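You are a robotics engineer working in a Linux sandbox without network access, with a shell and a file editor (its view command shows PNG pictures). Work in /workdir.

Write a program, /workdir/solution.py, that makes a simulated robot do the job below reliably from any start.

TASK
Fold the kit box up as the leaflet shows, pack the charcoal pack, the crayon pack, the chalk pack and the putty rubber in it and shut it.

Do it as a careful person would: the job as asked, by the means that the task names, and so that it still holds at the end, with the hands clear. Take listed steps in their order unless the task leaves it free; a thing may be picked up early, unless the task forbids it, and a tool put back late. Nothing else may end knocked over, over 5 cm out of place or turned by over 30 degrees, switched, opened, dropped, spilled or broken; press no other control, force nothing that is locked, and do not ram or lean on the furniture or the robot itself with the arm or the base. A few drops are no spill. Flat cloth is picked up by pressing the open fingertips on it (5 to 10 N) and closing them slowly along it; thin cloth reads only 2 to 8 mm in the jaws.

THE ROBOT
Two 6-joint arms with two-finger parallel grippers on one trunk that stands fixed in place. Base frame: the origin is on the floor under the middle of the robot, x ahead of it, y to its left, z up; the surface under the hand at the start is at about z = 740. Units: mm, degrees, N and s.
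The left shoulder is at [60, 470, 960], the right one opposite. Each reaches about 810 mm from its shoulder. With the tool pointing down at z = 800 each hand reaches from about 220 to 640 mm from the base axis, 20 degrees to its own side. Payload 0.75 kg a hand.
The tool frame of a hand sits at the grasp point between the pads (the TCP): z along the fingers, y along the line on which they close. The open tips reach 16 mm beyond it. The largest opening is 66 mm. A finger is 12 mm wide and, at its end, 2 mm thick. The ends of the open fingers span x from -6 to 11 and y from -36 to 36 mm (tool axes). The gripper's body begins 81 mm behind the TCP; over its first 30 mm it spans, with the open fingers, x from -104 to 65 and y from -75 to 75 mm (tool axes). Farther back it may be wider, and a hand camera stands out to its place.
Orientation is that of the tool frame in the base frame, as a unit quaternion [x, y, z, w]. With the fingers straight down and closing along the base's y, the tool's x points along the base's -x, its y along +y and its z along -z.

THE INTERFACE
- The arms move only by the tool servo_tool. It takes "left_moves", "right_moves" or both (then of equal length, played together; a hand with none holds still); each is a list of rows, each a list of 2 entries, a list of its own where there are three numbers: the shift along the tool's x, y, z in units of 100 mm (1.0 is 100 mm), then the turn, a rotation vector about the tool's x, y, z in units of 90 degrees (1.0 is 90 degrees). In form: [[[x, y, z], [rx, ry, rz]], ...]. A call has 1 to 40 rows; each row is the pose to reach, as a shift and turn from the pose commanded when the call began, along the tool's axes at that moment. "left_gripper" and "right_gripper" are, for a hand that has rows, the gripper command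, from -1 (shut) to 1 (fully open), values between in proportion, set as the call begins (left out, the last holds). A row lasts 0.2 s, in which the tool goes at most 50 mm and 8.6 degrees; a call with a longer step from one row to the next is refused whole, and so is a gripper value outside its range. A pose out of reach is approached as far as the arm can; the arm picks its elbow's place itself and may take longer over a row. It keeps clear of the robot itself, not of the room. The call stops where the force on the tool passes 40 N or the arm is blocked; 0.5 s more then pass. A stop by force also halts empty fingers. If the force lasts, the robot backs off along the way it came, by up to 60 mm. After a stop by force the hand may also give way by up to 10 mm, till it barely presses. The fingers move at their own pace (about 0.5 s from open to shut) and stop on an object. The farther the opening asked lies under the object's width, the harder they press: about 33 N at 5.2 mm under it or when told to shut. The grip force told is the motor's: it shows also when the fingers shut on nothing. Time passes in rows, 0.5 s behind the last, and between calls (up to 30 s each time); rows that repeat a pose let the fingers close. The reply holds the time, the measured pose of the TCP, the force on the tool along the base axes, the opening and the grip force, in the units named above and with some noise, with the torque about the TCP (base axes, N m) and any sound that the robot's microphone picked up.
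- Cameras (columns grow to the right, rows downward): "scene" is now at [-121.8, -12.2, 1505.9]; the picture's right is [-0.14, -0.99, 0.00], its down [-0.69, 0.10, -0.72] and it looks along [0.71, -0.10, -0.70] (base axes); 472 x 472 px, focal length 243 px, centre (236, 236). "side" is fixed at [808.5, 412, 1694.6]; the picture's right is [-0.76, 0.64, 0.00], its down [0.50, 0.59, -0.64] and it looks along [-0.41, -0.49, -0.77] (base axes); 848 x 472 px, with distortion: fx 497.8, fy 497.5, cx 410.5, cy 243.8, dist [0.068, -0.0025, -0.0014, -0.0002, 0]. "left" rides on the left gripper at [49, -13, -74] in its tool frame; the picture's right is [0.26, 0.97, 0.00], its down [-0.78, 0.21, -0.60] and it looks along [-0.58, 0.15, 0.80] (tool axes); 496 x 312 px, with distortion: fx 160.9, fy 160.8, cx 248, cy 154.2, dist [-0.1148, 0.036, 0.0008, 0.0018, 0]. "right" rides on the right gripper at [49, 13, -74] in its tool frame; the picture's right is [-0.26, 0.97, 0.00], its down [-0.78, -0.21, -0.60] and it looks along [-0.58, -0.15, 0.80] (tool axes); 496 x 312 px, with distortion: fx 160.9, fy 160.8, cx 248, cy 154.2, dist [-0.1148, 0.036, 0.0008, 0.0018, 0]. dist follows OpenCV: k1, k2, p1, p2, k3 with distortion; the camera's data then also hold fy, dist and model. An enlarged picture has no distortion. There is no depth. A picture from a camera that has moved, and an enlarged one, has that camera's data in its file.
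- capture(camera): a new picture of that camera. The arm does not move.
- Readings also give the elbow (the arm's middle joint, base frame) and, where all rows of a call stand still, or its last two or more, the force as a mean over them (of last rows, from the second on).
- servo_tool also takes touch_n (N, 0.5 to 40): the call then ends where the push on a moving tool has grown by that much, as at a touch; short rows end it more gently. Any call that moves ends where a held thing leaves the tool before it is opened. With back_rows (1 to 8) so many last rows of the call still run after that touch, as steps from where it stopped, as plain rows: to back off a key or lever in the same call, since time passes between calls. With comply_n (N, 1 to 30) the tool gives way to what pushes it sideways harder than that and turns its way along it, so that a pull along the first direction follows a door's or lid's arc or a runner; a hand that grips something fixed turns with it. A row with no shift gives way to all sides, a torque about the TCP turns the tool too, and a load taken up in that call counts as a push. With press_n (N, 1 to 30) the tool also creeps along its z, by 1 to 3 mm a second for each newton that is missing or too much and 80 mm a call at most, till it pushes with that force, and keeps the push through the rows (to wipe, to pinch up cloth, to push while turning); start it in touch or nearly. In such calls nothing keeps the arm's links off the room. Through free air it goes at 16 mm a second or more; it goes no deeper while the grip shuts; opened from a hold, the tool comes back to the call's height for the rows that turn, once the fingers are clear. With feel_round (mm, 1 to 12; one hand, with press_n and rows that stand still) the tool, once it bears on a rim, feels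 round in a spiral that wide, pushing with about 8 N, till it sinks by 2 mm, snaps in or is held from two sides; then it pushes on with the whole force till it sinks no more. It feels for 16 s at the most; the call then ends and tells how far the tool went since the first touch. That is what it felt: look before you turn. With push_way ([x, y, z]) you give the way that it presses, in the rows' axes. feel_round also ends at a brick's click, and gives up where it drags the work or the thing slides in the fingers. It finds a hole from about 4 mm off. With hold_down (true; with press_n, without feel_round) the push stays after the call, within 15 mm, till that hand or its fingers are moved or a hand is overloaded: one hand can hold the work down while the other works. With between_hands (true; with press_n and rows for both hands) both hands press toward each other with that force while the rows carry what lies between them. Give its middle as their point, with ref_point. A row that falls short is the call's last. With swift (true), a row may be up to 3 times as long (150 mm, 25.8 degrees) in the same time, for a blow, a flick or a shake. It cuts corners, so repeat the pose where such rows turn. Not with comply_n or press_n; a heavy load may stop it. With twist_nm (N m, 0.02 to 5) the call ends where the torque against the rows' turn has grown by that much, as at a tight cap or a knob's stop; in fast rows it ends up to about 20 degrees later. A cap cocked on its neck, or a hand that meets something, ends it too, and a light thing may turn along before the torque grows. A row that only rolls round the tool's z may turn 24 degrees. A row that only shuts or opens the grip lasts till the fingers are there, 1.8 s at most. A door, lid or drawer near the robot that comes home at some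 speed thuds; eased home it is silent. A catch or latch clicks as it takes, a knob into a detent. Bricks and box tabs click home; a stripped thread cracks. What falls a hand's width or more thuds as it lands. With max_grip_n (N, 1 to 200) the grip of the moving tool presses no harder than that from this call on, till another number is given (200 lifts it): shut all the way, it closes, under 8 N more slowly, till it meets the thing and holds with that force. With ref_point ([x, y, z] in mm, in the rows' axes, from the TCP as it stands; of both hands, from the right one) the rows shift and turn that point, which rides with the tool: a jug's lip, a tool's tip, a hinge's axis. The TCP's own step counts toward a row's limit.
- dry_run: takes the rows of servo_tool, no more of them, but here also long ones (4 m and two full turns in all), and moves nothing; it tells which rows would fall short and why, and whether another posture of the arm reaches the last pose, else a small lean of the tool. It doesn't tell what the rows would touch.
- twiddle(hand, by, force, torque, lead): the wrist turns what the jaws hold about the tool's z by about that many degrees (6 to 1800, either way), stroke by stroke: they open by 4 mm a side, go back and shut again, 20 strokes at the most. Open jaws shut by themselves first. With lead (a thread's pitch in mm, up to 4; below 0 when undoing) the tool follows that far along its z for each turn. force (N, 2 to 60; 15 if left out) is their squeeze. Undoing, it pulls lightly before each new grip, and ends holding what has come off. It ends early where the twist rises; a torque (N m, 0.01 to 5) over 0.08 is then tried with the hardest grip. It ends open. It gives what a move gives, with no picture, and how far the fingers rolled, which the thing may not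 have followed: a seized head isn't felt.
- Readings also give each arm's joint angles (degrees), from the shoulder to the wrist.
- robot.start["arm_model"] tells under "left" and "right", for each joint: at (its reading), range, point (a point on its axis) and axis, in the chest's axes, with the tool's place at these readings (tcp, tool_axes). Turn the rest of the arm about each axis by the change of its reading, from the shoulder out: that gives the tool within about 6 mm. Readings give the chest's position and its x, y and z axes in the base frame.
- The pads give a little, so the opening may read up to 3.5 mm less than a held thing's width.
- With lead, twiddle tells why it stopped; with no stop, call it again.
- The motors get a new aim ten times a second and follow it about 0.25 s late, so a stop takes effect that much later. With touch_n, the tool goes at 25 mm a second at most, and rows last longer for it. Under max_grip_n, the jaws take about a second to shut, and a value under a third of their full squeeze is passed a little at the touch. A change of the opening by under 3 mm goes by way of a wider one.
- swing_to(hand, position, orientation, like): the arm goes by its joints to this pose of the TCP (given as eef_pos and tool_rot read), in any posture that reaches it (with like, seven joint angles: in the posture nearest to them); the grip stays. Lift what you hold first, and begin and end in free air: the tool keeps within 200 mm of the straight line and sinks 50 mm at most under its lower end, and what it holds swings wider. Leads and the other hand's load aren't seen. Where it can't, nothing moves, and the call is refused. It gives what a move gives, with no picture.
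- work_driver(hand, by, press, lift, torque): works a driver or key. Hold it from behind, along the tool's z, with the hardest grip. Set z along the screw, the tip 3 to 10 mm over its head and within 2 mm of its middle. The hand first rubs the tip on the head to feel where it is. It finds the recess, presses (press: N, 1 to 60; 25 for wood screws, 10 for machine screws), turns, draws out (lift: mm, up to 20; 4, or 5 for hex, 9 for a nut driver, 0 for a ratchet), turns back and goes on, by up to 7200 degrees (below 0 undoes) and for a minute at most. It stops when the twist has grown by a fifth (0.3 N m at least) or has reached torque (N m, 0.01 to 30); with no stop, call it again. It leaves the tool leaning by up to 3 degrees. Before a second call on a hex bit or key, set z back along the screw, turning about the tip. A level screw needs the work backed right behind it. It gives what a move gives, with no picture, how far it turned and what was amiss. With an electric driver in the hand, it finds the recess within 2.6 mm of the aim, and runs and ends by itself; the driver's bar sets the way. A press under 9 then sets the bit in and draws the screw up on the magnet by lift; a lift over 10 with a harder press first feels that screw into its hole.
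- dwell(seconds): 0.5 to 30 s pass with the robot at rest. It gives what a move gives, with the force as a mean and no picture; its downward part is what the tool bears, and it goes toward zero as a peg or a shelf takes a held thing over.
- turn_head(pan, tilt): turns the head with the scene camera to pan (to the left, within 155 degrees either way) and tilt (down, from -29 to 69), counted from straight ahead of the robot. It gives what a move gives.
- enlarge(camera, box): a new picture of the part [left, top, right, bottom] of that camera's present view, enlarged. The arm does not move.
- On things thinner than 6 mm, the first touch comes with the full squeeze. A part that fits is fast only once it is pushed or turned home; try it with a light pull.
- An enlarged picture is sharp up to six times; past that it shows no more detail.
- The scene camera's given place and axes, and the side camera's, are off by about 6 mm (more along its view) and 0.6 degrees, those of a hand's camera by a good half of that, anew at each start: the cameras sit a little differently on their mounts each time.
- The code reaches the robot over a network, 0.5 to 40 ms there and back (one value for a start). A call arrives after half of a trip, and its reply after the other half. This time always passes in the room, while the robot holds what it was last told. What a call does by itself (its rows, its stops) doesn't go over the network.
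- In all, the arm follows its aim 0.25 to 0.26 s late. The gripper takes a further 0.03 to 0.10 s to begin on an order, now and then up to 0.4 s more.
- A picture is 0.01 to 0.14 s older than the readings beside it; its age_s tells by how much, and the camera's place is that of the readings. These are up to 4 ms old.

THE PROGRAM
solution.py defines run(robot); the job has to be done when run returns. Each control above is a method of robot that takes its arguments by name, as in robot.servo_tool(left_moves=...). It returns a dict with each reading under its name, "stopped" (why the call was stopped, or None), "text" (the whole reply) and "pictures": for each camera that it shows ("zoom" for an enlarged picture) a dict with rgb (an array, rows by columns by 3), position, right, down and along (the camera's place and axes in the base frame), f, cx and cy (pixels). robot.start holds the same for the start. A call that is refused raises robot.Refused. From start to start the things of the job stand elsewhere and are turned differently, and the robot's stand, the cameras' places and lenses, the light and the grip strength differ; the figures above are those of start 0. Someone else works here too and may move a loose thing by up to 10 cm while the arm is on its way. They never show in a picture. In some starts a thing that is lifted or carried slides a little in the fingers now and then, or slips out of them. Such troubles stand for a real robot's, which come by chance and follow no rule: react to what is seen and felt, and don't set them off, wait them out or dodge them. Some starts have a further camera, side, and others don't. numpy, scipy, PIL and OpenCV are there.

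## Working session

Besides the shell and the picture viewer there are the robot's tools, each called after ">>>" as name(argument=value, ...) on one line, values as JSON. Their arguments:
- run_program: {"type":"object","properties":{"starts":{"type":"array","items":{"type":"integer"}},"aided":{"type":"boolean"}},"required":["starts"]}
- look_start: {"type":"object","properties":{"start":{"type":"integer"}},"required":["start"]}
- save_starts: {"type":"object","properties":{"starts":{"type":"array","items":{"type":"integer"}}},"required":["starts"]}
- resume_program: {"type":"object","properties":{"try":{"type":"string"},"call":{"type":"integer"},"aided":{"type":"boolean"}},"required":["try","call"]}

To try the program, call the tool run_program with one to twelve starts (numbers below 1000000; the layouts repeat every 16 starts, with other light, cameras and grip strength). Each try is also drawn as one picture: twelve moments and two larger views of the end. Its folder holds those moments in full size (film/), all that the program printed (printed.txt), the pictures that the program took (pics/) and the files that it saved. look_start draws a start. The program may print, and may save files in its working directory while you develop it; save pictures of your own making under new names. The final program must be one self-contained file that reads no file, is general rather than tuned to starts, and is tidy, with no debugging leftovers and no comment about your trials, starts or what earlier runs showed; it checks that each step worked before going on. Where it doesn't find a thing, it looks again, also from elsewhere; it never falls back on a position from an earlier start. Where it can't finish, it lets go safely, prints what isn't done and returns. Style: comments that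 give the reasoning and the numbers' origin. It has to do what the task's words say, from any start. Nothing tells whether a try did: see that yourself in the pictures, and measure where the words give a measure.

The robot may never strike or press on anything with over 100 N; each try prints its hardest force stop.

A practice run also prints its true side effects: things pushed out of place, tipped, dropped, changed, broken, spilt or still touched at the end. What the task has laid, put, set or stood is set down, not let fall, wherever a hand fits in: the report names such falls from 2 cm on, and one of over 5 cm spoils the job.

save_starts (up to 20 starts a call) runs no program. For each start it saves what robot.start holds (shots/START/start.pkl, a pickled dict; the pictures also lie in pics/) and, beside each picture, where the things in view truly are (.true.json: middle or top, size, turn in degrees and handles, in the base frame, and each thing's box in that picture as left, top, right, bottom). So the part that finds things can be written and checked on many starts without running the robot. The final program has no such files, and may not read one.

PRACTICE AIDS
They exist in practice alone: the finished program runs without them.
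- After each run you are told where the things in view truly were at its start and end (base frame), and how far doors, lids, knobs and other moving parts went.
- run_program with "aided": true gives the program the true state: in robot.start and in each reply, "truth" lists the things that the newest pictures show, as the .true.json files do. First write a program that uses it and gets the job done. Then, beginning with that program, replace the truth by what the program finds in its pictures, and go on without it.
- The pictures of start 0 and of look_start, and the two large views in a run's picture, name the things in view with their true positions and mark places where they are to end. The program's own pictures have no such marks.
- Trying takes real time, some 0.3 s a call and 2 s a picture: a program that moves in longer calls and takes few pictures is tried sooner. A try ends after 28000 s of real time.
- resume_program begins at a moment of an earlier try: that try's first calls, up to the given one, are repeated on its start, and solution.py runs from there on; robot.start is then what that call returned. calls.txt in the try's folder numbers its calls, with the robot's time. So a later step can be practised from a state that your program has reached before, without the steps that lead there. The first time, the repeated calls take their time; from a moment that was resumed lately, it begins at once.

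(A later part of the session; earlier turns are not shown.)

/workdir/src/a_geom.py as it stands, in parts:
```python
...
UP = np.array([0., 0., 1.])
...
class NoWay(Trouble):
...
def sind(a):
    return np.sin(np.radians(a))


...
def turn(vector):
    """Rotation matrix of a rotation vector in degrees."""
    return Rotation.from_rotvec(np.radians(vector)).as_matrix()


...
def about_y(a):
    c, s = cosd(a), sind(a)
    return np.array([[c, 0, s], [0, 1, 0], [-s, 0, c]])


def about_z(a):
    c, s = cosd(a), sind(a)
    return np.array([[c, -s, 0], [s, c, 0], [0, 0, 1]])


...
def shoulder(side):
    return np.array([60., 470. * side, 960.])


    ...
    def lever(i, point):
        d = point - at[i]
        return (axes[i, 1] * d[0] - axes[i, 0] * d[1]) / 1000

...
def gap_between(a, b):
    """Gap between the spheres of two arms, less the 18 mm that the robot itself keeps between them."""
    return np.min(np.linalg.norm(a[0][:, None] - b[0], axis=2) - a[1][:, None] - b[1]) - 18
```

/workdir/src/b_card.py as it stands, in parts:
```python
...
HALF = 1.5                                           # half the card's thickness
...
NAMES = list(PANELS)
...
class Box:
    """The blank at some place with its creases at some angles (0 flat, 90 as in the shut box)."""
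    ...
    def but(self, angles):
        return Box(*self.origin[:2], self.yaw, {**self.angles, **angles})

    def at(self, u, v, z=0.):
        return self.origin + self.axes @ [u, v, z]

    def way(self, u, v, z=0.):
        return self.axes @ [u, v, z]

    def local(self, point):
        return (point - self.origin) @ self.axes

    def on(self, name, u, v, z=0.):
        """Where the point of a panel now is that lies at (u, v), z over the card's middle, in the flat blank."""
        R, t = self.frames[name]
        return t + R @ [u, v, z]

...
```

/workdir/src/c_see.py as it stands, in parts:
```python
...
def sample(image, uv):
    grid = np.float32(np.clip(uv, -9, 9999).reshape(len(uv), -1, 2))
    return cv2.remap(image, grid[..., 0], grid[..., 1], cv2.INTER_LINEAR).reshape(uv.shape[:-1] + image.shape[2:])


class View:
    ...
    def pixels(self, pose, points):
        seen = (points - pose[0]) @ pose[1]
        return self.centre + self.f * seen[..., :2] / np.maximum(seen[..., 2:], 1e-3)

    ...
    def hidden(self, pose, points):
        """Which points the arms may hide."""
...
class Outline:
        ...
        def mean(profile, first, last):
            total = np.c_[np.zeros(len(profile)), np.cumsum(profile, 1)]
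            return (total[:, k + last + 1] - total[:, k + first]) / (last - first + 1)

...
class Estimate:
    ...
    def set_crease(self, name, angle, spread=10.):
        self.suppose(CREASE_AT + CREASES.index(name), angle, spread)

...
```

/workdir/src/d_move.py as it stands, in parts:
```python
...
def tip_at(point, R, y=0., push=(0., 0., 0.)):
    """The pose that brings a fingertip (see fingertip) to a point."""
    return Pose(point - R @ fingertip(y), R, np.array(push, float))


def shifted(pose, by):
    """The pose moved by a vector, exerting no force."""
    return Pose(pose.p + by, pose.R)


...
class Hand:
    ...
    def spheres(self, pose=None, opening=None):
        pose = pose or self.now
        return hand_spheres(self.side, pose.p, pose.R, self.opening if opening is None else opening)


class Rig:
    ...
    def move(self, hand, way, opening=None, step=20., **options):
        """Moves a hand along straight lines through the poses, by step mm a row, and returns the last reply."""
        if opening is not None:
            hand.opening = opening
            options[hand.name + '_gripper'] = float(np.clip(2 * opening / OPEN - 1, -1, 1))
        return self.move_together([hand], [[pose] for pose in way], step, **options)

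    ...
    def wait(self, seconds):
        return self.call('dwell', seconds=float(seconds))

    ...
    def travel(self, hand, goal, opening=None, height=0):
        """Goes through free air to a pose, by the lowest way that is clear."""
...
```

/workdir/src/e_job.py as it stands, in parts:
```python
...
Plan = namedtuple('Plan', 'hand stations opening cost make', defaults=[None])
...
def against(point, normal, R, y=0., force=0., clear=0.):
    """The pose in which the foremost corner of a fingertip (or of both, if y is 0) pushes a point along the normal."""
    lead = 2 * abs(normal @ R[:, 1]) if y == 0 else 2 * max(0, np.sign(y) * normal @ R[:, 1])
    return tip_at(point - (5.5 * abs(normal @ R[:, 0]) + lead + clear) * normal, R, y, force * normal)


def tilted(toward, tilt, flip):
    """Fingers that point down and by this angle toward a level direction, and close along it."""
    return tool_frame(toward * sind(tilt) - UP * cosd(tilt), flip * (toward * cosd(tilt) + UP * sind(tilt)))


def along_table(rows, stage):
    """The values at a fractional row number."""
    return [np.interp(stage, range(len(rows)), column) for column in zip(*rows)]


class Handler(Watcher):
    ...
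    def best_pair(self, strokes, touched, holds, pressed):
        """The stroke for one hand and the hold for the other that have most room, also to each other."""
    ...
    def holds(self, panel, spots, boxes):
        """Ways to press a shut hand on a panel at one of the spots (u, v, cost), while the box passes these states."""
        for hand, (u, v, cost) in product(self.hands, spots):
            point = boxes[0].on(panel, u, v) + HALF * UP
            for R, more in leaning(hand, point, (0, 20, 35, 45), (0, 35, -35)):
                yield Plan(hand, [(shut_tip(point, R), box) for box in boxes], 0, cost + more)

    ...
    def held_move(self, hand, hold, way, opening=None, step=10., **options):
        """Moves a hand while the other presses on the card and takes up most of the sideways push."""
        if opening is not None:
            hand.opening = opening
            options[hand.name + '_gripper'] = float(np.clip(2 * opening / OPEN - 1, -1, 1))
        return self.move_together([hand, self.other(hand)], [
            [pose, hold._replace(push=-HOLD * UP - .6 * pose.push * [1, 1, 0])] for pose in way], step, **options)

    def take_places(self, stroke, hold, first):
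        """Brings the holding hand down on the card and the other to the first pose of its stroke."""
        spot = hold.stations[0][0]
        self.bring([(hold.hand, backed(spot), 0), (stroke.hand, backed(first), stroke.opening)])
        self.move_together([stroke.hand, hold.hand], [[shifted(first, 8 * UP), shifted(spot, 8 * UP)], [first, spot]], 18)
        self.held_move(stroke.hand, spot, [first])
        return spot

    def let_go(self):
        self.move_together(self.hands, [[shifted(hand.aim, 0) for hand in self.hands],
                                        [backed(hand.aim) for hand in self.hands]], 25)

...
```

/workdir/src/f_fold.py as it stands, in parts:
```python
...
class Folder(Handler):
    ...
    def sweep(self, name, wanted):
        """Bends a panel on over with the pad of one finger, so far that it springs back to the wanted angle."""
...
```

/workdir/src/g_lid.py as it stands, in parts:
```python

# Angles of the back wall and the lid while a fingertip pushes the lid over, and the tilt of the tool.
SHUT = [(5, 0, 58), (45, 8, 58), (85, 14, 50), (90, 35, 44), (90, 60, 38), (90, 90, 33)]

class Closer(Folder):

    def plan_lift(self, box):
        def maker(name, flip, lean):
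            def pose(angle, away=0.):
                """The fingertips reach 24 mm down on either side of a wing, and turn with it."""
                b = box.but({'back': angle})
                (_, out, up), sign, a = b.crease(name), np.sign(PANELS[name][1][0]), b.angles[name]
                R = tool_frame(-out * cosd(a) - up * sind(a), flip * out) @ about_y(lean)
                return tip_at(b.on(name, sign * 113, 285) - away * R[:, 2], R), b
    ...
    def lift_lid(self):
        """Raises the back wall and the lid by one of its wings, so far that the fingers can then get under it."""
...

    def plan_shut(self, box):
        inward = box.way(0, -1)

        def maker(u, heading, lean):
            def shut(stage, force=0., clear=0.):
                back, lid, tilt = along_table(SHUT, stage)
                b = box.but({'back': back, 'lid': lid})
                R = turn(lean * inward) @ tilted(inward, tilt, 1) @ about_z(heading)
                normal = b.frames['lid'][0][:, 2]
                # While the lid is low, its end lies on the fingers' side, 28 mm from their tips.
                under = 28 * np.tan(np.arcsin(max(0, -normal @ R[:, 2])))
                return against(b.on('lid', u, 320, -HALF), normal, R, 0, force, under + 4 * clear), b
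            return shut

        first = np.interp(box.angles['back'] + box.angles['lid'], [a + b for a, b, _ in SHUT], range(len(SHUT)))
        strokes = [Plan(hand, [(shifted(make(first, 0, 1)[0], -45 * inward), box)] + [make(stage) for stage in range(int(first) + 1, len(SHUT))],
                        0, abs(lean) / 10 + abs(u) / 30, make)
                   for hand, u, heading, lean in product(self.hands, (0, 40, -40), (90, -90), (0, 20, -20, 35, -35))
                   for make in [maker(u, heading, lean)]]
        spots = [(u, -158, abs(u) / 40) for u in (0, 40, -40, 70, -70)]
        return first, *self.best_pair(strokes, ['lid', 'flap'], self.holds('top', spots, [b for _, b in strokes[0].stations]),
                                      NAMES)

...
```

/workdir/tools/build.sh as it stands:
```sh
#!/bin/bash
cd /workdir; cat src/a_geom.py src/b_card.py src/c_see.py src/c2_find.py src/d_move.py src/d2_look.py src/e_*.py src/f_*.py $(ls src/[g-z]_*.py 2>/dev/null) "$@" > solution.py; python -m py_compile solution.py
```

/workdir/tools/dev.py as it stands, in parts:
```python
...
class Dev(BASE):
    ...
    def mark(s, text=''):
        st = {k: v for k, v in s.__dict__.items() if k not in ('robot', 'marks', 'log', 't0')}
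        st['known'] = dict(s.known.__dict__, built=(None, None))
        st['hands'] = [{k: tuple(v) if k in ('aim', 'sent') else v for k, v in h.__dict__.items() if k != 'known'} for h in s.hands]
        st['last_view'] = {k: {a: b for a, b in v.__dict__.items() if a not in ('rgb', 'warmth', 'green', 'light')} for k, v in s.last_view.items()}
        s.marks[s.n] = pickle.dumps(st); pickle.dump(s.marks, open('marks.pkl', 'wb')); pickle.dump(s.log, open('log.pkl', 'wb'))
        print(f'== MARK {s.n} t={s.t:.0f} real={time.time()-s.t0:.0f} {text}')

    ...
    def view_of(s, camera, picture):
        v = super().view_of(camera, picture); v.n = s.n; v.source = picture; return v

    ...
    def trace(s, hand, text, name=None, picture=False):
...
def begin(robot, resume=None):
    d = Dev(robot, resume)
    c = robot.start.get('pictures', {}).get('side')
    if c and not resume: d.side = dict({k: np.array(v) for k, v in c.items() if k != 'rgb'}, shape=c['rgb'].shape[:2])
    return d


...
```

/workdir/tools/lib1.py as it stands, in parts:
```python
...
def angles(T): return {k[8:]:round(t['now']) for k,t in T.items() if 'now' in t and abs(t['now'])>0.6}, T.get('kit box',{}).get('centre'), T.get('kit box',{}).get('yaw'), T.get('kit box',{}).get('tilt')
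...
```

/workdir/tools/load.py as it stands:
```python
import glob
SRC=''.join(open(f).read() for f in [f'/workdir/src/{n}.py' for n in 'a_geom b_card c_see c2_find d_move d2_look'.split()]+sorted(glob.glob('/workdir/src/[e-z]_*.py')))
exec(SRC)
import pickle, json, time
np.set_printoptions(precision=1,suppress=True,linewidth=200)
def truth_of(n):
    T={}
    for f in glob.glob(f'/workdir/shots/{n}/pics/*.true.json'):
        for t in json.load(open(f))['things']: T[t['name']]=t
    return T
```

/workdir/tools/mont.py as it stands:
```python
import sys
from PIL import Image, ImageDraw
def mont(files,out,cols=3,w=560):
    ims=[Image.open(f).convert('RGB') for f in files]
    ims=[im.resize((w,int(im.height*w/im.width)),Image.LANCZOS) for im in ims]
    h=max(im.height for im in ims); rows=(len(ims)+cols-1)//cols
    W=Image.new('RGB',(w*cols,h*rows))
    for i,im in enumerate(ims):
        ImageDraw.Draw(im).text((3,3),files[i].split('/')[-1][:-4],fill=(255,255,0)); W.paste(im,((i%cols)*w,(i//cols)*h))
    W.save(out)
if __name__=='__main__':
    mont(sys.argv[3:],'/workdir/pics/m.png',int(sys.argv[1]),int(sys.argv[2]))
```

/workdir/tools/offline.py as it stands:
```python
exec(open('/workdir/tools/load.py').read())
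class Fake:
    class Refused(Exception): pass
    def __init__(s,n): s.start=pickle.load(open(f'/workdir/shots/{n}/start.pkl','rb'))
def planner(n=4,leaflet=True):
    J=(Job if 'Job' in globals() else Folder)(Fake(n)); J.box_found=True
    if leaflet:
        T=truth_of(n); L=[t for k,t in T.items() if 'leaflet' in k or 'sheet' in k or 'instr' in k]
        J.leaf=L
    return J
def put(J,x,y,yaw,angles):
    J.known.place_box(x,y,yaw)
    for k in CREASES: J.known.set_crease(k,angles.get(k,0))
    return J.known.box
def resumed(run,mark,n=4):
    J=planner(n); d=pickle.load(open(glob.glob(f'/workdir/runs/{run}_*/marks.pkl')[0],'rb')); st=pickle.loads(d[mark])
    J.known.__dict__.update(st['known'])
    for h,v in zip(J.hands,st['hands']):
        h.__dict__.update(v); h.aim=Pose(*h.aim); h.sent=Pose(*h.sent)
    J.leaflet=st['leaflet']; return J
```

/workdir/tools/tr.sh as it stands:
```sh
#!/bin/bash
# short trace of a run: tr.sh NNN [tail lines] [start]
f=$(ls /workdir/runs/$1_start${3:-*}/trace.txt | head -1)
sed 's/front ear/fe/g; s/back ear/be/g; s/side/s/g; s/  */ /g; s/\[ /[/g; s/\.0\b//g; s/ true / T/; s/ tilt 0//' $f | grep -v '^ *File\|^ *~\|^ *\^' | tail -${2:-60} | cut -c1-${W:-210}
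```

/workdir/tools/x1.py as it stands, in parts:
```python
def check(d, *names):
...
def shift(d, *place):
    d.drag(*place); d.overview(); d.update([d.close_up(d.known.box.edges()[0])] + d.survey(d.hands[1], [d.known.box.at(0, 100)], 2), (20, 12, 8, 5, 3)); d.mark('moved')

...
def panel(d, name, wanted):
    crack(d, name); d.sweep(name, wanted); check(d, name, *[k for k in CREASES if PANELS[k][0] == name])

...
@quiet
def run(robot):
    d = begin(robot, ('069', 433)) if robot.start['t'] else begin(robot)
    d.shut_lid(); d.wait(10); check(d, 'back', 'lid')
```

```bash
cd /workdir && W=260 tools/tr.sh 070 60
```

```text
[440] r stage 1: err [0.3 -0.3 -1.5] F [0.4 2.1 -5.4] w 0 g 17.2 back=46.5 lid=6.4 flap=100.8 wing+=101.5 wing-=102.2 box [412, 24, 742] 178 0
[442] r stage 2: err [-0.3 0.3 -0.5] F [8.2 7.7 -0.8] w 0 g 17.2 back=? lid=9.6 flap=100.8 wing+=101.4 wing-=102.2 box [412, 24, 741] 178 0
[444] r stage 3: err [-1.1 0.5 -1.5] F [8.8 10.5 0.1] w 0 g 17.1 back=? lid=34.9 flap=100.8 wing+=101.4 wing-=102.2 box [412, 24, 742] 178 0
[446] r stage 4: err [-0.5 0.9 -1.9] F [9.2 11.5 0.7] w 0 g 17.1 back=? lid=59.9 flap=100.8 wing+=101.3 wing-=102.2 box [412, 24, 741] 178 0
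[448] r stage 4.5: err [1.8 2. -2.8] F [8.3 13. 1.5] w 0 g 17.2 back=? lid=75.2 flap=100.8 wing+=101.3 wing-=102.2 box [412, 24, 741] 178 0
[450] r stage 4.8: err [1.2 1.9 -3.3] F [8.8 14.7 3.4] w 0 g 17.3 back=? lid=83 flap=100.8 wing+=101.3 wing-=102.2 box [412, 24, 741] 178 0
[452] r stage 5: err [0.2 1.4 -2.2] F [9.5 13.5 4.5] w 0 g 17.4 back=? lid=90.3 flap=100.8 wing+=101.3 wing-=102.1 box [412, 24, 741] 179 0
== MARK 452 t=828 real=40 down
[454] r pressed: err [0.2 1.1 -7. ] F [5.4 7.5 5.8] w 0 g 17.4 back=? lid=91.8 flap=100.8 wing+=101.3 wing-=102.1 box [412, 24, 741] 179 0
[456] r waited: err [-0.1 1. -7.2] F [4.5 6.6 7.4] w 0 g 17.4 back=? lid=91.8 flap=101.4 wing+=101.3 wing-=102.1 box [413, 24, 741] 179 0
[458] r off 1: err [-0.2 0. 0.5] F [-0.1 0.1 -4.8] w 0 g 17.1 back=? lid=88.6 flap=100.8 wing+=101.3 wing-=102.1 box [413, 24, 741] 179 0
[460] r off 2: err [0. -0.4 -0.4] F [0.1 1.8 -5.5] w 0 g 16.9 back=? lid=87.6 flap=100.8 wing+=101.3 wing-=102.1 box [413, 23, 741] 179 0
[462] r off 5: err [0.3 -0.6 -0.8] F [0.9 1.9 -5. ] w 0 g 17 back=? lid=86 flap=100.8 wing+=101.3 wing-=102.1 box [413, 23, 741] 179 0
[464] r off 8: err [0.4 -0.4 -1. ] F [0.9 1. -5.8] w 0 g 17.2 back=? lid=82.3 flap=100.8 wing+=101.3 wing-=102.1 box [413, 23, 741] 179 0
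[469] update False box [411.3 27.7] -181.3 T[410, 25] 179 | s+ 90/90 | s- 90/90 | front 90/90 | top 89/89 | inner 90/90 | back 83/83 | lid 63/63 | wing+ 101/101 | wing- 102/102 | flap 101/101
[473] update False box [411.3 27.7] -181.3 T[410, 25] 179 | s+ 90/90 | fe+ 90/90 | fe- 86/90 | be+ 84/89 | be- 89/89 | front 90/90 | top 89/89 | inner 90/90 | back 83/83 | lid 63/63 | wing+ 101/101 | flap 101/101
== MARK 473 t=868 real=87 back
```

```bash
cd /workdir && python - <<'E'
s=open('src/g_lid.py').read()
a=s.index("    def plan_shut(")
s=s[:a]+'''    def plan_swing(self, box):
        forward = box.way(0, -1)

        def maker(u, heading, lean):
            def swing(stage, force=0., clear=0.):
                back, lid, far, tilt = along_table(SWING, stage)
                b = box.but({'back': back, 'lid': lid})
                R, normal = turn(lean * forward) @ tilted(forward, tilt, 1) @ about_z(heading), b.frames['lid'][0][:, 2]
                # While the lid is low, its end lies on the side of the fingers.
                under = (193 - far) * np.tan(np.arcsin(max(0, -normal @ R[:, 2])))
                return against(b.on('lid', u, 154.6 + far, -HALF), normal, R, 0, force, under + clear), b
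            return swing

        first = np.interp(box.angles['back'] + box.angles['lid'], [row[0] + row[1] for row in SWING], range(len(SWING)))
        strokes = [Plan(hand, [(shifted(make(first, 0, 4)[0], -45 * forward), box)]
                        + [make(stage) for stage in range(int(first) + 1, len(SWING))], 0, abs(lean) / 10 + abs(u) / 30, make)
                   for hand, u, heading, lean in product(self.hands, (0, 40, -40), (90, -90), (0, 20, -20))
                   for make in [maker(u, heading, lean)]]
        spots = [(u, -158, abs(u) / 40) for u in (0, 40, -40, 70, -70)]
        return first, *self.best_pair(strokes, ['lid', 'flap'], self.holds('top', spots, [b for _, b in strokes[0].stations]),
                                      NAMES[:10])

    def plan_tuck(self, box):
        backward = box.way(0, 1)

        def maker(flip, lean):
            def corner(lid, opening=None, tilt=None, force=0.):
                """One fingertip lies on the lid; the other bends the flap to 105 degrees unless an opening is given."""
                b = box.but({'back': 88, 'lid': lid + 2, 'flap': 105})
                upper, lower = b.on('lid', 0, 312, -HALF), b.on('flap', 0, 377, -HALF)
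                if tilt is None:
                    tilt = np.degrees(np.arctan2((upper - lower) @ UP, (upper - lower) @ backward))
                opening = opening or np.linalg.norm(upper - lower)
                R = tilted(backward, tilt, flip) @ about_y(lean)
                return tip_at(upper + 3 * abs(sind(lean)) * UP, R, flip * opening / 2, -force * UP), b, opening
            return corner

        tucks = [Plan(hand, [make(60, 64)[:2], make(80)[:2], make(90, 64, 8)[:2]], 64, abs(lean) / 6, make)
                 for hand, flip, lean in product(self.hands, (1, -1), (0, 12, -12)) for make in [maker(flip, lean)]]
        stops = [Plan(hand, [(against(box.at(0, 104, 30), -backward, R, 0), tucks[0].stations[0][1])], 45, abs(tilt - 30) / 5)
                 for hand, tilt, heading in product(self.hands, (20, 30, 42), (90, -90))
                 for R in [tilted(-backward, tilt, 1) @ about_z(heading)]]
        return self.best_pair(tucks, NAMES, stops, NAMES)

    def shut_lid(self):
        """Pushes the lid over from behind, tucks the flap in and presses the lid home."""
        box = self.known.box
        (first, stroke, hold), (tuck, stop) = self.plan_swing(box), self.plan_tuck(box)
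        rear, swing, front, corner, backward = stroke.hand, stroke.make, tuck.hand, tuck.make, box.way(0, 1)
        spot = self.take_places(stroke, hold, stroke.stations[0][0])
        names = ['back', 'lid', 'flap']
        self.held_move(rear, spot, [swing(first, 0, 4)[0]])
        self.held_move(rear, spot, [swing(k, 2)[0] for k in np.r_[first:4:.125, [4] * 3]], step=16)
        for name, angle in (('back', 90), ('lid', 60)):
            self.known.set_crease(name, angle)
        self.trace(rear, 'swung', names, True)
        start = corner(60, 64)[0]
        self.move(front, [shifted(spot, 0), shifted(spot, 25 * UP - 50 * backward)])
        self.travel(front, shifted(start, -40 * start.R[:, 2] + 15 * UP), 64)
        self.move(front, [shifted(start, 15 * UP), corner(63, 64)[0]], step=12)
        self.trace(front, 'taken', names, True)
        behind = stop.stations[0][0]
        self.move(rear, [shifted(rear.aim, 20 * UP + 40 * backward)])
        self.travel(rear, shifted(behind, 30 * UP + 30 * backward), stop.opening)
        self.move(rear, [shifted(behind, 12 * backward), behind], step=12)
        self.trace(rear, 'stop', names, True)
        self.mark('ready')
        for opening in (55, corner(64)[2]):
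            self.move(front, [corner(64, opening)[0]] * 2, opening)
        self.trace(front, 'bent', names, True)
        for a, b in ((64, 74), (74, 80)):
            self.move(front, [corner(lid)[0] for lid in np.linspace(a, b, 5)], step=6)
            self.trace(front, 'tucked %d' % b, names, True)
        self.move(front, [corner(80, corner(80)[2], 8)[0]])
        self.move(front, [corner(81, 64, 8)[0]] * 2, 64)
        self.trace(front, 'opened', names, True)
        self.move(front, [corner(90, 64, 8, 3)[0]] * 20, step=6)
        self.trace(front, 'home', names, True)
        self.move(front, [corner(90, 64, 8)[0], corner(85, 64, 8)[0]], step=4)
        self.trace(front, 'off', names, True)
        self.move(rear, [shifted(behind, 15 * backward)])
        self.let_go()
        self.known.set_crease('lid', 90, 6)


Job = Closer
'''
s=s.replace(s[s.index("# Angles of the back"):s.index("class Closer")],'''# While a fingertip pushes the lid over: angles of back wall and lid, the tip's distance from the lid's crease, and the
# tilt of the tool.  The back wall bends first, as it has the longer lever.
SWING = [(5, 0, 165, 58), (45, 8, 165, 58), (85, 14, 125, 52), (90, 35, 100, 46), (90, 60, 85, 42)]


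''')
open('src/g_lid.py','w').write(s)
s=open('tools/x1.py').read()
s=s[:s.index('@quiet')]+'''@quiet
def run(robot):
    d = begin(robot, ('068', 357)) if robot.start['t'] else begin(robot)
    d.sweep('flap', 76); check(d, 'flap'); panel(d, 'wing+', 92)
    shift(d, 400, 15, 180)
    d.lift_lid(); check(d, 'back', 'lid', 'wing+', 'wing-')
    d.shut_lid(); d.wait(10); check(d, 'back', 'lid', 'flap')
'''
open('tools/x1.py','w').write(s)
E
export OMP_NUM_THREADS=1 OPENBLAS_NUM_THREADS=1; cat > /tmp/t1.py <<'E'
exec(open('/workdir/tools/offline.py').read())
J=resumed('069',433)
b=J.known.box.but({'flap':80})
orig=J.ranked
def rk(plans,touched):
    plans=list(plans); r=orig(plans,touched); print(len(plans),'->',len(r),[ (p.hand.name,round(w)) for w,p,_ in r[:3]])
    return r
J.ranked=rk
f,s,h=J.plan_swing(b); print(h.stations[0][0].R[:,2])
t,st=J.plan_tuck(b)
for l in (60,64,74,80):
    p,bb,o=t.make(l); print(l,b.local(p.p),p.R[:,2],o,b.local(bb.on('flap',0,377,-HALF)),b.local(bb.on('flap',0,392.6,-HALF)), gap_between(t.hand.spheres(p,o),s.hand.spheres(s.stations[-1][0],0)))
E
python /tmp/t1.py; tools/build.sh tools/dev.py tools/x1.py
```

```text
36 -> 6 [('right', 18), ('right', 16), ('right', 15)]
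400 -> 50 [('left', 23), ('left', 22), ('left', 22)]
[ 0.1 -0.6 -0.8]
12 -> 3 [('left', 25), ('left', 23), ('left', 23)]
12 -> 6 [('right', 25), ('right', 25), ('right', 23)]
60 [ -2.5 -56.9 144.2] [-0.  -0.3 -1. ] 42.23694462312727 [ -0.  -72.8 123.1] [  0.  -76.9 108. ] 13.461119052489664
64 [ -2.5 -62.8 132.8] [-0.  -0.3 -0.9] 42.23694462312729 [  0.  -77.2 110.6] [  0.  -80.2  95.3] 26.47995100314357
74 [ -2.5 -73.8 102.8] [-0.  -0.5 -0.9] 42.236944623127286 [ -0.  -84.2  78.4] [ -0.  -84.5  62.8] 50.15173162853476
80 [ -2.5 -77.9  84. ] [-0.  -0.6 -0.8] 42.23694462312734 [ -0.  -85.6  58.7] [ -0.  -84.3  43.1] 56.170957525885726
```

>>> resume_program(try="068_start4", call=357, aided=true)

```text
start 4: the program ran to its end; ended at 882 s after 112 calls; force stops 0; side effects: none; picture: runs/071_start4/film.png
truly, at the start (base frame, mm): kit box middle [412.0, 35.0, 741.0], turned -165.0 degrees; charcoal pack middle [512.0, 430.0, 749.0], turned -65.0 degrees; kit box inside top [413.0, 33.0, 743.0], turned -165.0 degrees; crayon pack middle [650.0, 365.0, 748.0], turned 138.0 degrees; chalk pack middle [631.0, -557.0, 750.0], turned 45.0 degrees; putty rubber middle [500.0, -499.0, 749.0], turned 42.0 degrees; kit box front wall middle [378.0, 158.0, 741.0], turned to -0.0 degrees (shut 90.0, open 0.0); kit box wall top middle [370.0, 187.0, 741.0], turned to -0.0 degrees (shut 90.0, open 0.0); kit box right lid wing middle [371.0, -241.0, 741.0], turned to 0.0 degrees (shut 90.0, open 0.0); kit box right back ear middle [328.0, -121.0, 741.0], turned to 0.0 degrees (shut 90.0, open 0.0); kit box inner wall middle [362.0, 215.0, 741.0], turned to 0.0 degrees (shut 90.0, open 0.0); kit box lid middle [479.0, -207.0, 741.0], turned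 to 0.0 degrees (shut 90.0, open 0.0); kit box left front ear middle [497.0, 190.0, 741.0], turned to -0.0 degrees (shut 90.0, open 0.0); kit box back wall middle [447.0, -89.0, 741.0], turned to -0.0 degrees (shut 90.0, open 0.0); kit box right front ear middle [260.0, 125.0, 741.0], turned to -0.0 degrees (shut 90.0, open 0.0); kit box left side middle [531.0, 68.0, 741.0], turned to 0.0 degrees (shut 90.0, open 0.0)
truly, at the end (base frame, mm): kit box middle [412.0, 36.0, 741.0], turned 179.0 degrees; charcoal pack middle [512.0, 430.0, 749.0], turned -65.0 degrees; kit box inside top [412.0, 35.0, 743.0], turned 179.0 degrees; crayon pack middle [650.0, 365.0, 748.0], turned 138.0 degrees; chalk pack middle [631.0, -557.0, 750.0], turned 45.0 degrees; putty rubber middle [500.0, -499.0, 749.0], turned 42.0 degrees; kit box back wall middle [410.0, -66.0, 768.0], turned to 87.7 degrees (shut 90.0, open 0.0); kit box wall top middle [413.0, 135.0, 795.0], turned to 89.4 degrees (shut 90.0, open 0.0); kit box left back ear middle [477.0, -63.0, 768.0], turned to 89.5 degrees (shut 90.0, open 0.0); kit box right back ear middle [343.0, -61.0, 768.0], turned to 89.5 degrees (shut 90.0, open 0.0); kit box lid flap middle [413.0, 126.0, 771.0], turned to 87.1 degrees (shut 90.0, open 0.0); kit box inner wall middle [413.0, 131.0, 769.0], turned to 89.9 degrees (shut 90.0, open 0.0); kit box front wall middle [413.0, 138.0, 768.0], turned to 89.5 degrees (shut 90.0, open 0.0); kit box lid middle [412.0, 29.0, 794.0], turned to 92.7 degrees (shut 90.0, open 0.0); kit box left lid wing middle [499.0, 31.0, 773.0], turned to 102.1 degrees (shut 90.0, open 0.0); kit box left side middle [508.0, 35.0, 768.0], turned to 89.5 degrees (shut 90.0, open 0.0)
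truly, parts that move: kit box front wall turns from 90 (shut) to 0 (open) degrees: -0 at the start, -0 to 89.5 on the way, 89.5 at the end; kit box wall top turns from 90 (shut) to 0 (open) degrees: -0 at the start, -0 to 89.7 on the way, 89.4 at the end; kit box right lid wing turns from 90 (shut) to 0 (open) degrees: 0 at the start, 0 to 169.6 on the way, 95.2 at the end; kit box right back ear turns from 90 (shut) to 0 (open) degrees: 0 at the start, -16.1 to 148.5 on the way, 89.5 at the end; kit box inner wall turns from 90 (shut) to 0 (open) degrees: 0 at the start, 0 to 89.9 on the way, 89.9 at the end; kit box lid turns from 90 (shut) to 0 (open) degrees: 0 at the start, -3.1 to 92.7 on the way, 92.7 at the end; kit box left front ear turns from 90 (shut) to 0 (open) degrees: -0 at the start, -0 to 89.6 on the way, 89.6 at the end; kit box back wall turns from 90 (shut) to 0 (open) degrees: -0 at the start, -0.1 to 90.5 on the way, 87.7 at the end
```

```bash
cd /workdir && W=260 tools/tr.sh 071 60
```

```text
[367] r held 133 by 2.2 N: err [0.1 -2.4 -2.5] F [5.5 4.5 2.6] w 54.4 g 1.1 flap=136.5 box [426, 96, 742] 176 0
[372] update True box [423.4 96.7] -183.9 T[426, 97] 176 | s+ 90/90 | s- 90/90 | be+ 84/84 | be- 84/84 | top 90/90 | wing- 103/102 | flap 81/80
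== MARK 372 t=685 real=31 flap
[381] r tilted: err [3. 0.9 -0.9] F [15.8 11.3 26.7] w 50.6 g 12 wing+=36.9 box [428, 97, 742] 176 0
[387] update True box [430.7 99.2] -184 T[432, 98] 176 | s+ 90/90 | s- 94/90 | be+ 84/84 | be- 84/84 | top 89/90 | wing+ 17/16 | wing- 103/102 | flap 82/80
== MARK 387 t=712 real=54 wing+
[397] l held 158 by 0 N: err [6.3 1.7 -6.3] F [5.1 -3.7 3.8] w 55.1 g 1.6 wing+=163.6 box [431, 98, 742] 176 0
[402] update True box [430.6 100.2] -183.7 T[432, 99] 176 | s+ 90/90 | s- 91/90 | be+ 84/84 | be- 84/84 | top 90/90 | wing+ 95/95 | wing- 103/102 | flap 80/80
== MARK 402 t=741 real=82 wing+
[416] update True box [411.3 27.2] -181.3 T[411, 25] 179 | s+ 90/90 | s- 92/90 | fe- 86/90 | be+ 84/84 | be- 83/83 | front 89/90 | top 89/90 | inner 90/90 | wing+ 97/95 | wing- 104/102 | flap 80/80
== MARK 416 t=769 real=109 moved
[423] r pinched: err [-0.8 -0.4 -0.9] F [6.6 4.2 7.3] w 2.1 g 14.3 back=? lid=-0 box [411, 25, 741] 179 0
[425] r lifted: err [0.2 -0.2 -1.8] F [4.1 7.6 -2.9] w 2.1 g 13.7 back=54.3 lid=7.4 wing+=96.1 wing-=? box [411, 25, 741] 179 0
[433] update True box [411.1 27.2] -181.3 T[411, 25] 179 | s+ 89/89 | s- 90/89 | fe- 90/90 | be+ 84/84 | be- 84/84 | front 90/90 | top 89/89 | inner 90/90 | back 12/12 | wing+ 95/95 | flap 80/80
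== MARK 433 t=804 real=148 back
[441] r swung: err [-0.5 -0.5 0.7] F [5.6 6.7 3.6] w 0.1 g 16.9 back=90.5 lid=58.8 flap=79.8 box [411, 25, 741] 179 0
[445] l taken: err [-0. 0.7 -0.7] F [4.3 -3.2 2.4] w 64.1 g 1.3 back=90.5 lid=62.5 flap=83.1 box [411, 26, 741] 179 0
[449] r stop: err [1.5 -0.1 -0. ] F [6.1 6.9 2.9] w 44.9 g 0.1 back=90.5 lid=63.7 flap=82.8 box [411, 26, 741] 179 0
== MARK 449 t=851 real=191 ready
[452] l bent: err [0.1 -2.1 -1.3] F [4.7 -7.2 2.5] w 40.8 g 1.4 back=89.4 lid=65.5 flap=104.7 box [411, 27, 741] 179 0
[454] l tucked 74: err [-0.7 -0.6 -1.1] F [-2.4 2. 4.5] w 39 g 2.5 back=90.4 lid=74.3 flap=111.9 box [412, 27, 741] 179 0
[456] l tucked 80: err [-0.4 -1.1 -0.5] F [-1. 1. 5.2] w 41.2 g 1.6 back=90.4 lid=80 flap=107.5 box [412, 26, 741] 179 0
[459] l opened: err [-0.2 0.5 0.4] F [-10. 9.2 -2.6] w 63.8 g 0.1 back=87.5 lid=83 flap=92.4 box [412, 36, 741] 179 0
[461] l home: err [1.1 -1.4 -3.7] F [0.1 -0.3 3.7] w 63.8 g 0.5 back=88.9 lid=92.7 flap=87.3 box [412, 36, 741] 179 0
[463] l off: err [-0.3 0. -0.5] F [1. -1.4 -4.9] w 63.7 g 0 back=87.7 lid=92.7 flap=87.1 box [412, 36, 741] 179 0
[469] update True box [410.5 37.1] 179.2 T[412, 36] 179 | s- 91/90 | be+ 90/90 | be- 90/90 | front 88/90 | top 89/89 | inner 90/90 | back 88/88 | lid 90/93 | wing- 102/102 | flap 87/87
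== MARK 469 t=882 real=224 back
```

View /workdir/runs/071_start4/film.png

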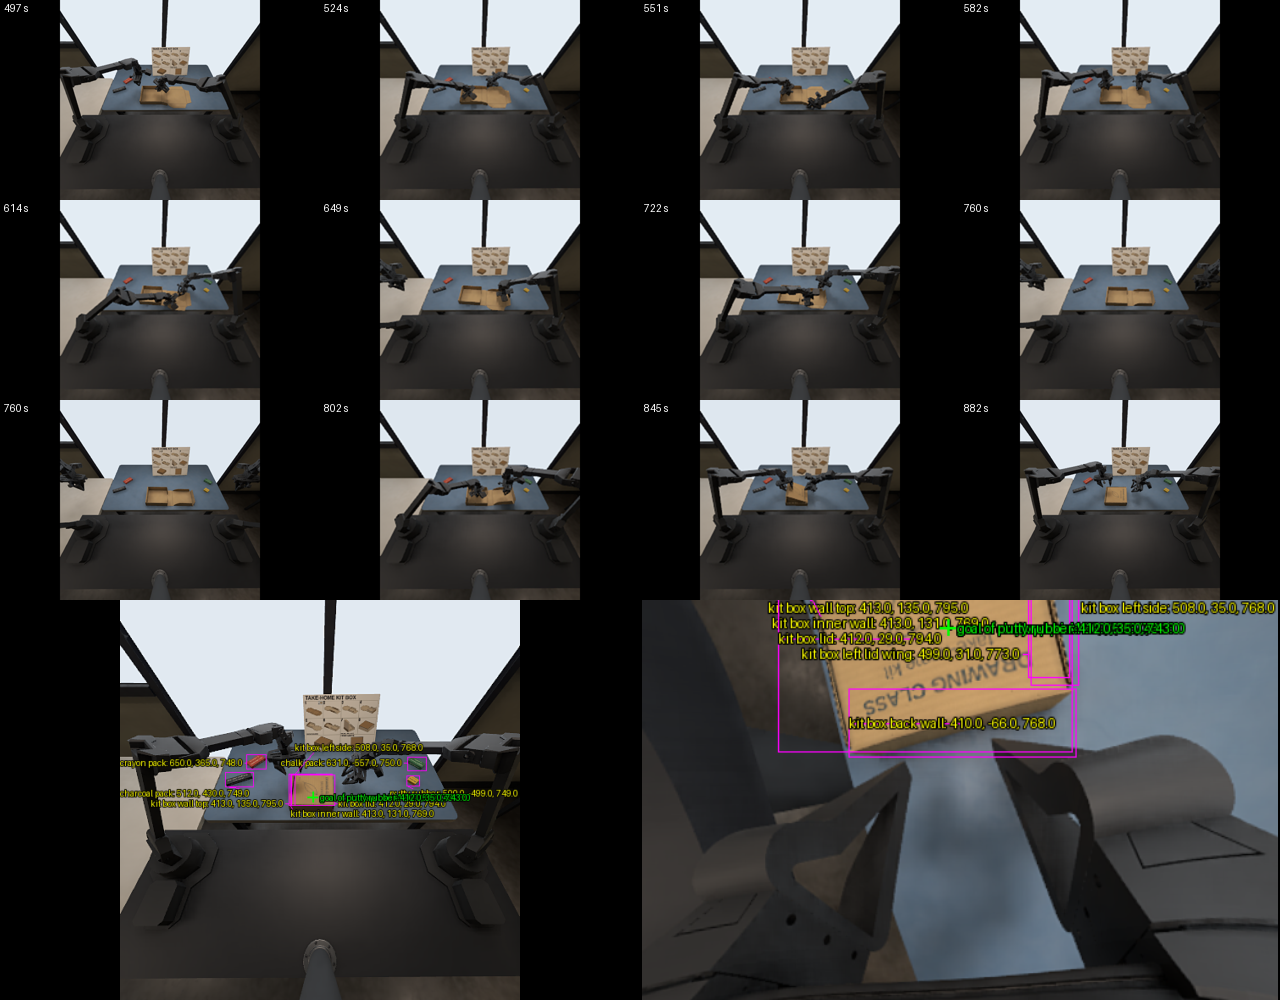

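```bash
cd /workdir && cp -r src old/src_0245 && cat > /tmp/t2.py <<'E'
exec(open('/workdir/tools/load.py').read())
sizes={}
for n in list(range(16))+[100,117,134,151,168,185,202,219,236,253,270,287,304,321,338,355]:
    T=truth_of(n)
    for k,t in T.items():
        if not k.startswith('kit box '): sizes.setdefault(k,set()).add(tuple(t.get('size',[])))
    if n>15: continue
    out=[]
    for k in ('charcoal pack','crayon pack','chalk pack','putty rubber'):
        t=T.get(k)
        if t:
            c=np.array(t['centre']); s=1 if c[1]>0 else -1
            out.append('%s(%d,%d,%d|%d)'%(k[:3],c[0],c[1],t['yaw'],np.linalg.norm((c-shoulder(s))[:2])))
    print(n,*out)
for k,v in sizes.items(): print(k,len(v),list(v)[:3])
print([t for k,t in truth_of(6).items() if 'kit' not in k and 'pack' not in k])
E
python /tmp/t2.py; python tools/mont.py 4 400 shots/{3,5,6,7,11,12,14,15}/pics/*scene.png
```

```text
0 cha(364,344,132|329) cra(479,149,43|527) cha(350,-507,50|292) put(405,-616,-128|374)
1 cha(541,477,56|481) cra(349,317,73|327) cha(408,-410,-133|353) put(597,-128,-60|636)
2 cha(260,472,-53|200) cra(495,480,158|435) cha(435,-280,89|420) put(557,-20,165|670)
3 cha(487,541,-103|432) cra(621,513,96|562) cha(477,-360,108|431) put(284,-278,82|295)
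4 cha(512,430,-65|453) cra(650,365,138|599) cha(631,-557,45|577) put(500,-499,42|440)
5 cha(418,579,127|374) cra(333,430,-155|275) cha(442,-405,-169|387) put(395,-217,-33|419)
6 cha(265,505,141|207) cra(601,361,-72|551) cha(523,-375,-121|472) put(437,-392,-117|384)
7 cha(249,456,-74|189) cra(678,278,-144|647) cha(302,-467,17|242) put(252,-346,-3|228)
8 cha(400,347,90|361) cra(542,307,141|508) cha(425,-513,53|367) put(280,-447,94|221)
9 cha(292,291,125|293) cra(406,206,108|435) cha(541,-398,122|486) put(538,-517,169|480)
10 cha(320,415,95|265) cra(467,417,105|410) cha(437,-372,-15|389) put(661,-302,65|624)
11 cha(419,408,-75|364) cra(590,366,27|540) cha(543,-333,-97|502) put(280,-411,144|227)
12 cha(310,456,72|250) cra(545,149,-88|581) cha(290,-330,137|269) put(321,-476,137|261)
13 cha(252,289,139|263) cra(540,289,-119|512) cha(427,-540,140|373) put(222,-330,-21|214)
14 cha(420,333,113|385) cra(588,266,69|566) cha(471,-418,-138|414) put(308,-384,37|262)
15 cha(565,436,178|506) cra(408,352,-4|367) cha(343,-496,-168|284) put(572,-407,71|515)
kit box 1 [(193.0, 203.0, 3.0)]
charcoal pack 1 [(135.0, 36.0, 18.0)]
crayon pack 1 [(98.0, 52.0, 17.0)]
chalk pack 1 [(86.0, 44.0, 20.0)]
putty rubber 1 [(46.0, 40.0, 18.0)]
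box leaflet 1 [(420.0, 193.0, 265.0)]
[{'name': 'putty rubber', 'centre': [437.0, -392.0, 749.0], 'size': [46.0, 40.0, 18.0], 'yaw': -117.0, 'tilt': 0, 'foot_top_z': [740.0, 758.0]}]
```

View /workdir/pics/m.png

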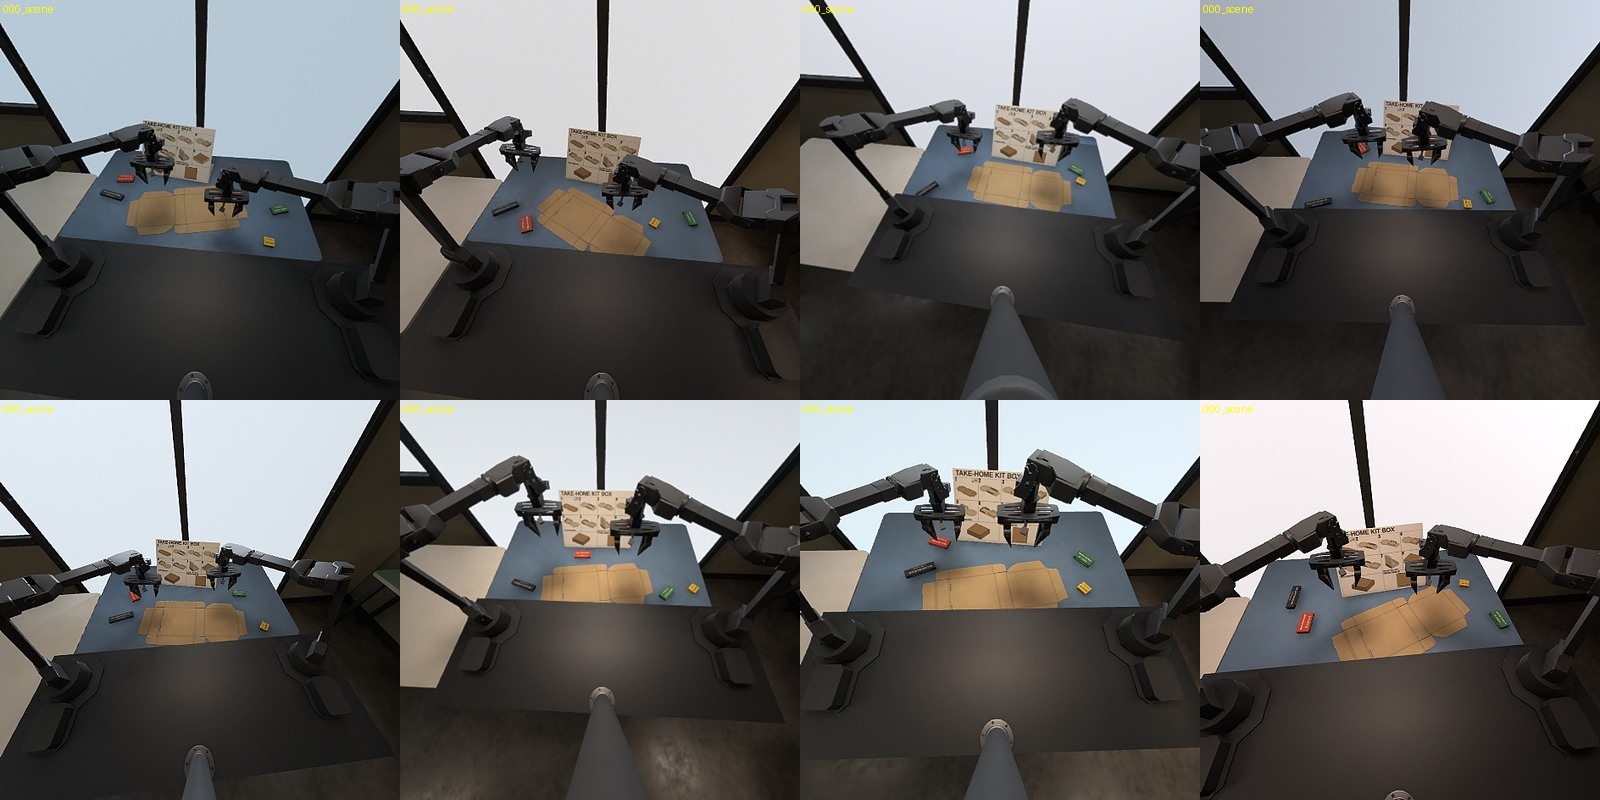

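```bash
cd /workdir && export OMP_NUM_THREADS=1 OPENBLAS_NUM_THREADS=1; cat > /tmp/t2.py <<'E'
exec(open('/workdir/tools/offline.py').read())
rows={}
for n in list(range(16))+[100,117,134,151,168,185,202,219,236,253,270,287,304,321,338,355]:
    T=truth_of(n); J=planner(n); b=Box(*T['kit box']['centre'][:2],T['kit box']['yaw'],{})
    for cam in ('scene','left','right'):
        v=J.view_of(cam,J.robot.start['pictures'][cam]); pose=v.told
        def col(P):
            px=v.pixels(pose,P); ok=np.all((px>2)&(px<v.size-3),1)&~v.hidden(pose,P)&((P-pose[0])@pose[1][:,2]>20)&(sample(v.light,px)>2.3)
            if ok.mean()<.6: return None
            return np.array([np.median(sample(m,px[ok])) for m in (v.warmth,v.green,v.light)])
        card=col(np.array([b.at(u,w,3) for u in range(-80,81,20) for w in range(-150,330,20)]))
        tab=col(np.array([b.at(u,w,0) for u in (-170,) for w in range(-150,330,20)]+[b.at(u,w,0) for w in (-235,410) for u in range(-80,81,20)]))
        if card is None or tab is None: continue
        rows.setdefault('card',[]).append(card); rows.setdefault('table',[]).append(tab-card)
        for k in ('charcoal pack','crayon pack','chalk pack','putty rubber'):
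            t=T.get(k)
            if not t: continue
            L,W,H=t['size']; R=about_z(t['yaw'])
            c=col(np.array([np.array(t['centre'])+R@[L*a,W*c,H/2] for a in np.linspace(-.35,.35,9) for c in np.linspace(-.3,.3,5)]))
            if c is not None and t['centre'][0]>260: rows.setdefault(k+(' s' if cam=='scene' else ' h'),[]).append(c-card)
np.set_printoptions(precision=2)
for k,r in rows.items(): print(k.ljust(16),len(r),*np.percentile(r,[3,20,50,80,97],axis=0).T)
E
python /tmp/t2.py; python tools/mont.py 3 530 shots/{2,7,13}/pics/*left.png shots/{2,7,13}/pics/*right.png
```

```text
card             58 [0.2  0.24 0.27 0.29 0.32] [-0.    0.01  0.01  0.02  0.03] [4.69 4.82 4.92 5.05 5.19]
table            58 [-0.4  -0.38 -0.38 -0.37 -0.3 ] [-0.02 -0.02 -0.01 -0.01 -0.  ] [-0.31 -0.24 -0.18 -0.13 -0.07]
charcoal pack s  26 [-0.36 -0.27 -0.25 -0.23 -0.22] [-0.02 -0.02 -0.01 -0.01 -0.  ] [-0.86 -0.69 -0.58 -0.48 -0.34]
crayon pack s    30 [0.01 0.07 0.12 0.13 0.14] [-0.18 -0.17 -0.16 -0.14 -0.12] [-0.48 -0.26 -0.21 -0.13 -0.07]
chalk pack s     32 [-0.33 -0.26 -0.25 -0.25 -0.24] [0.1  0.11 0.13 0.14 0.16] [-0.57 -0.43 -0.37 -0.29 -0.22]
putty rubber s   25 [0.03 0.15 0.2  0.22 0.26] [0.04 0.06 0.07 0.07 0.09] [-0.25 -0.13 -0.06 -0.    0.04]
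chalk pack h     10 [-0.4  -0.38 -0.29 -0.25 -0.24] [-0.01 -0.01  0.13  0.15  0.16] [-0.64 -0.56 -0.4  -0.34 -0.32]
putty rubber h   15 [-0.36  0.01  0.16  0.28  0.34] [-0.01  0.03  0.07  0.09  0.1 ] [-0.97 -0.49 -0.17 -0.09 -0.  ]
crayon pack h    6 [-0.22 -0.16  0.12  0.14  0.16] [-0.18 -0.18 -0.15 -0.02 -0.02] [-1.44 -1.16 -0.33 -0.14 -0.09]
charcoal pack h  8 [-0.38 -0.28 -0.23 -0.22 -0.21] [-0.02 -0.02 -0.01 -0.01 -0.01] [-1.   -0.83 -0.65 -0.42 -0.3 ]
```

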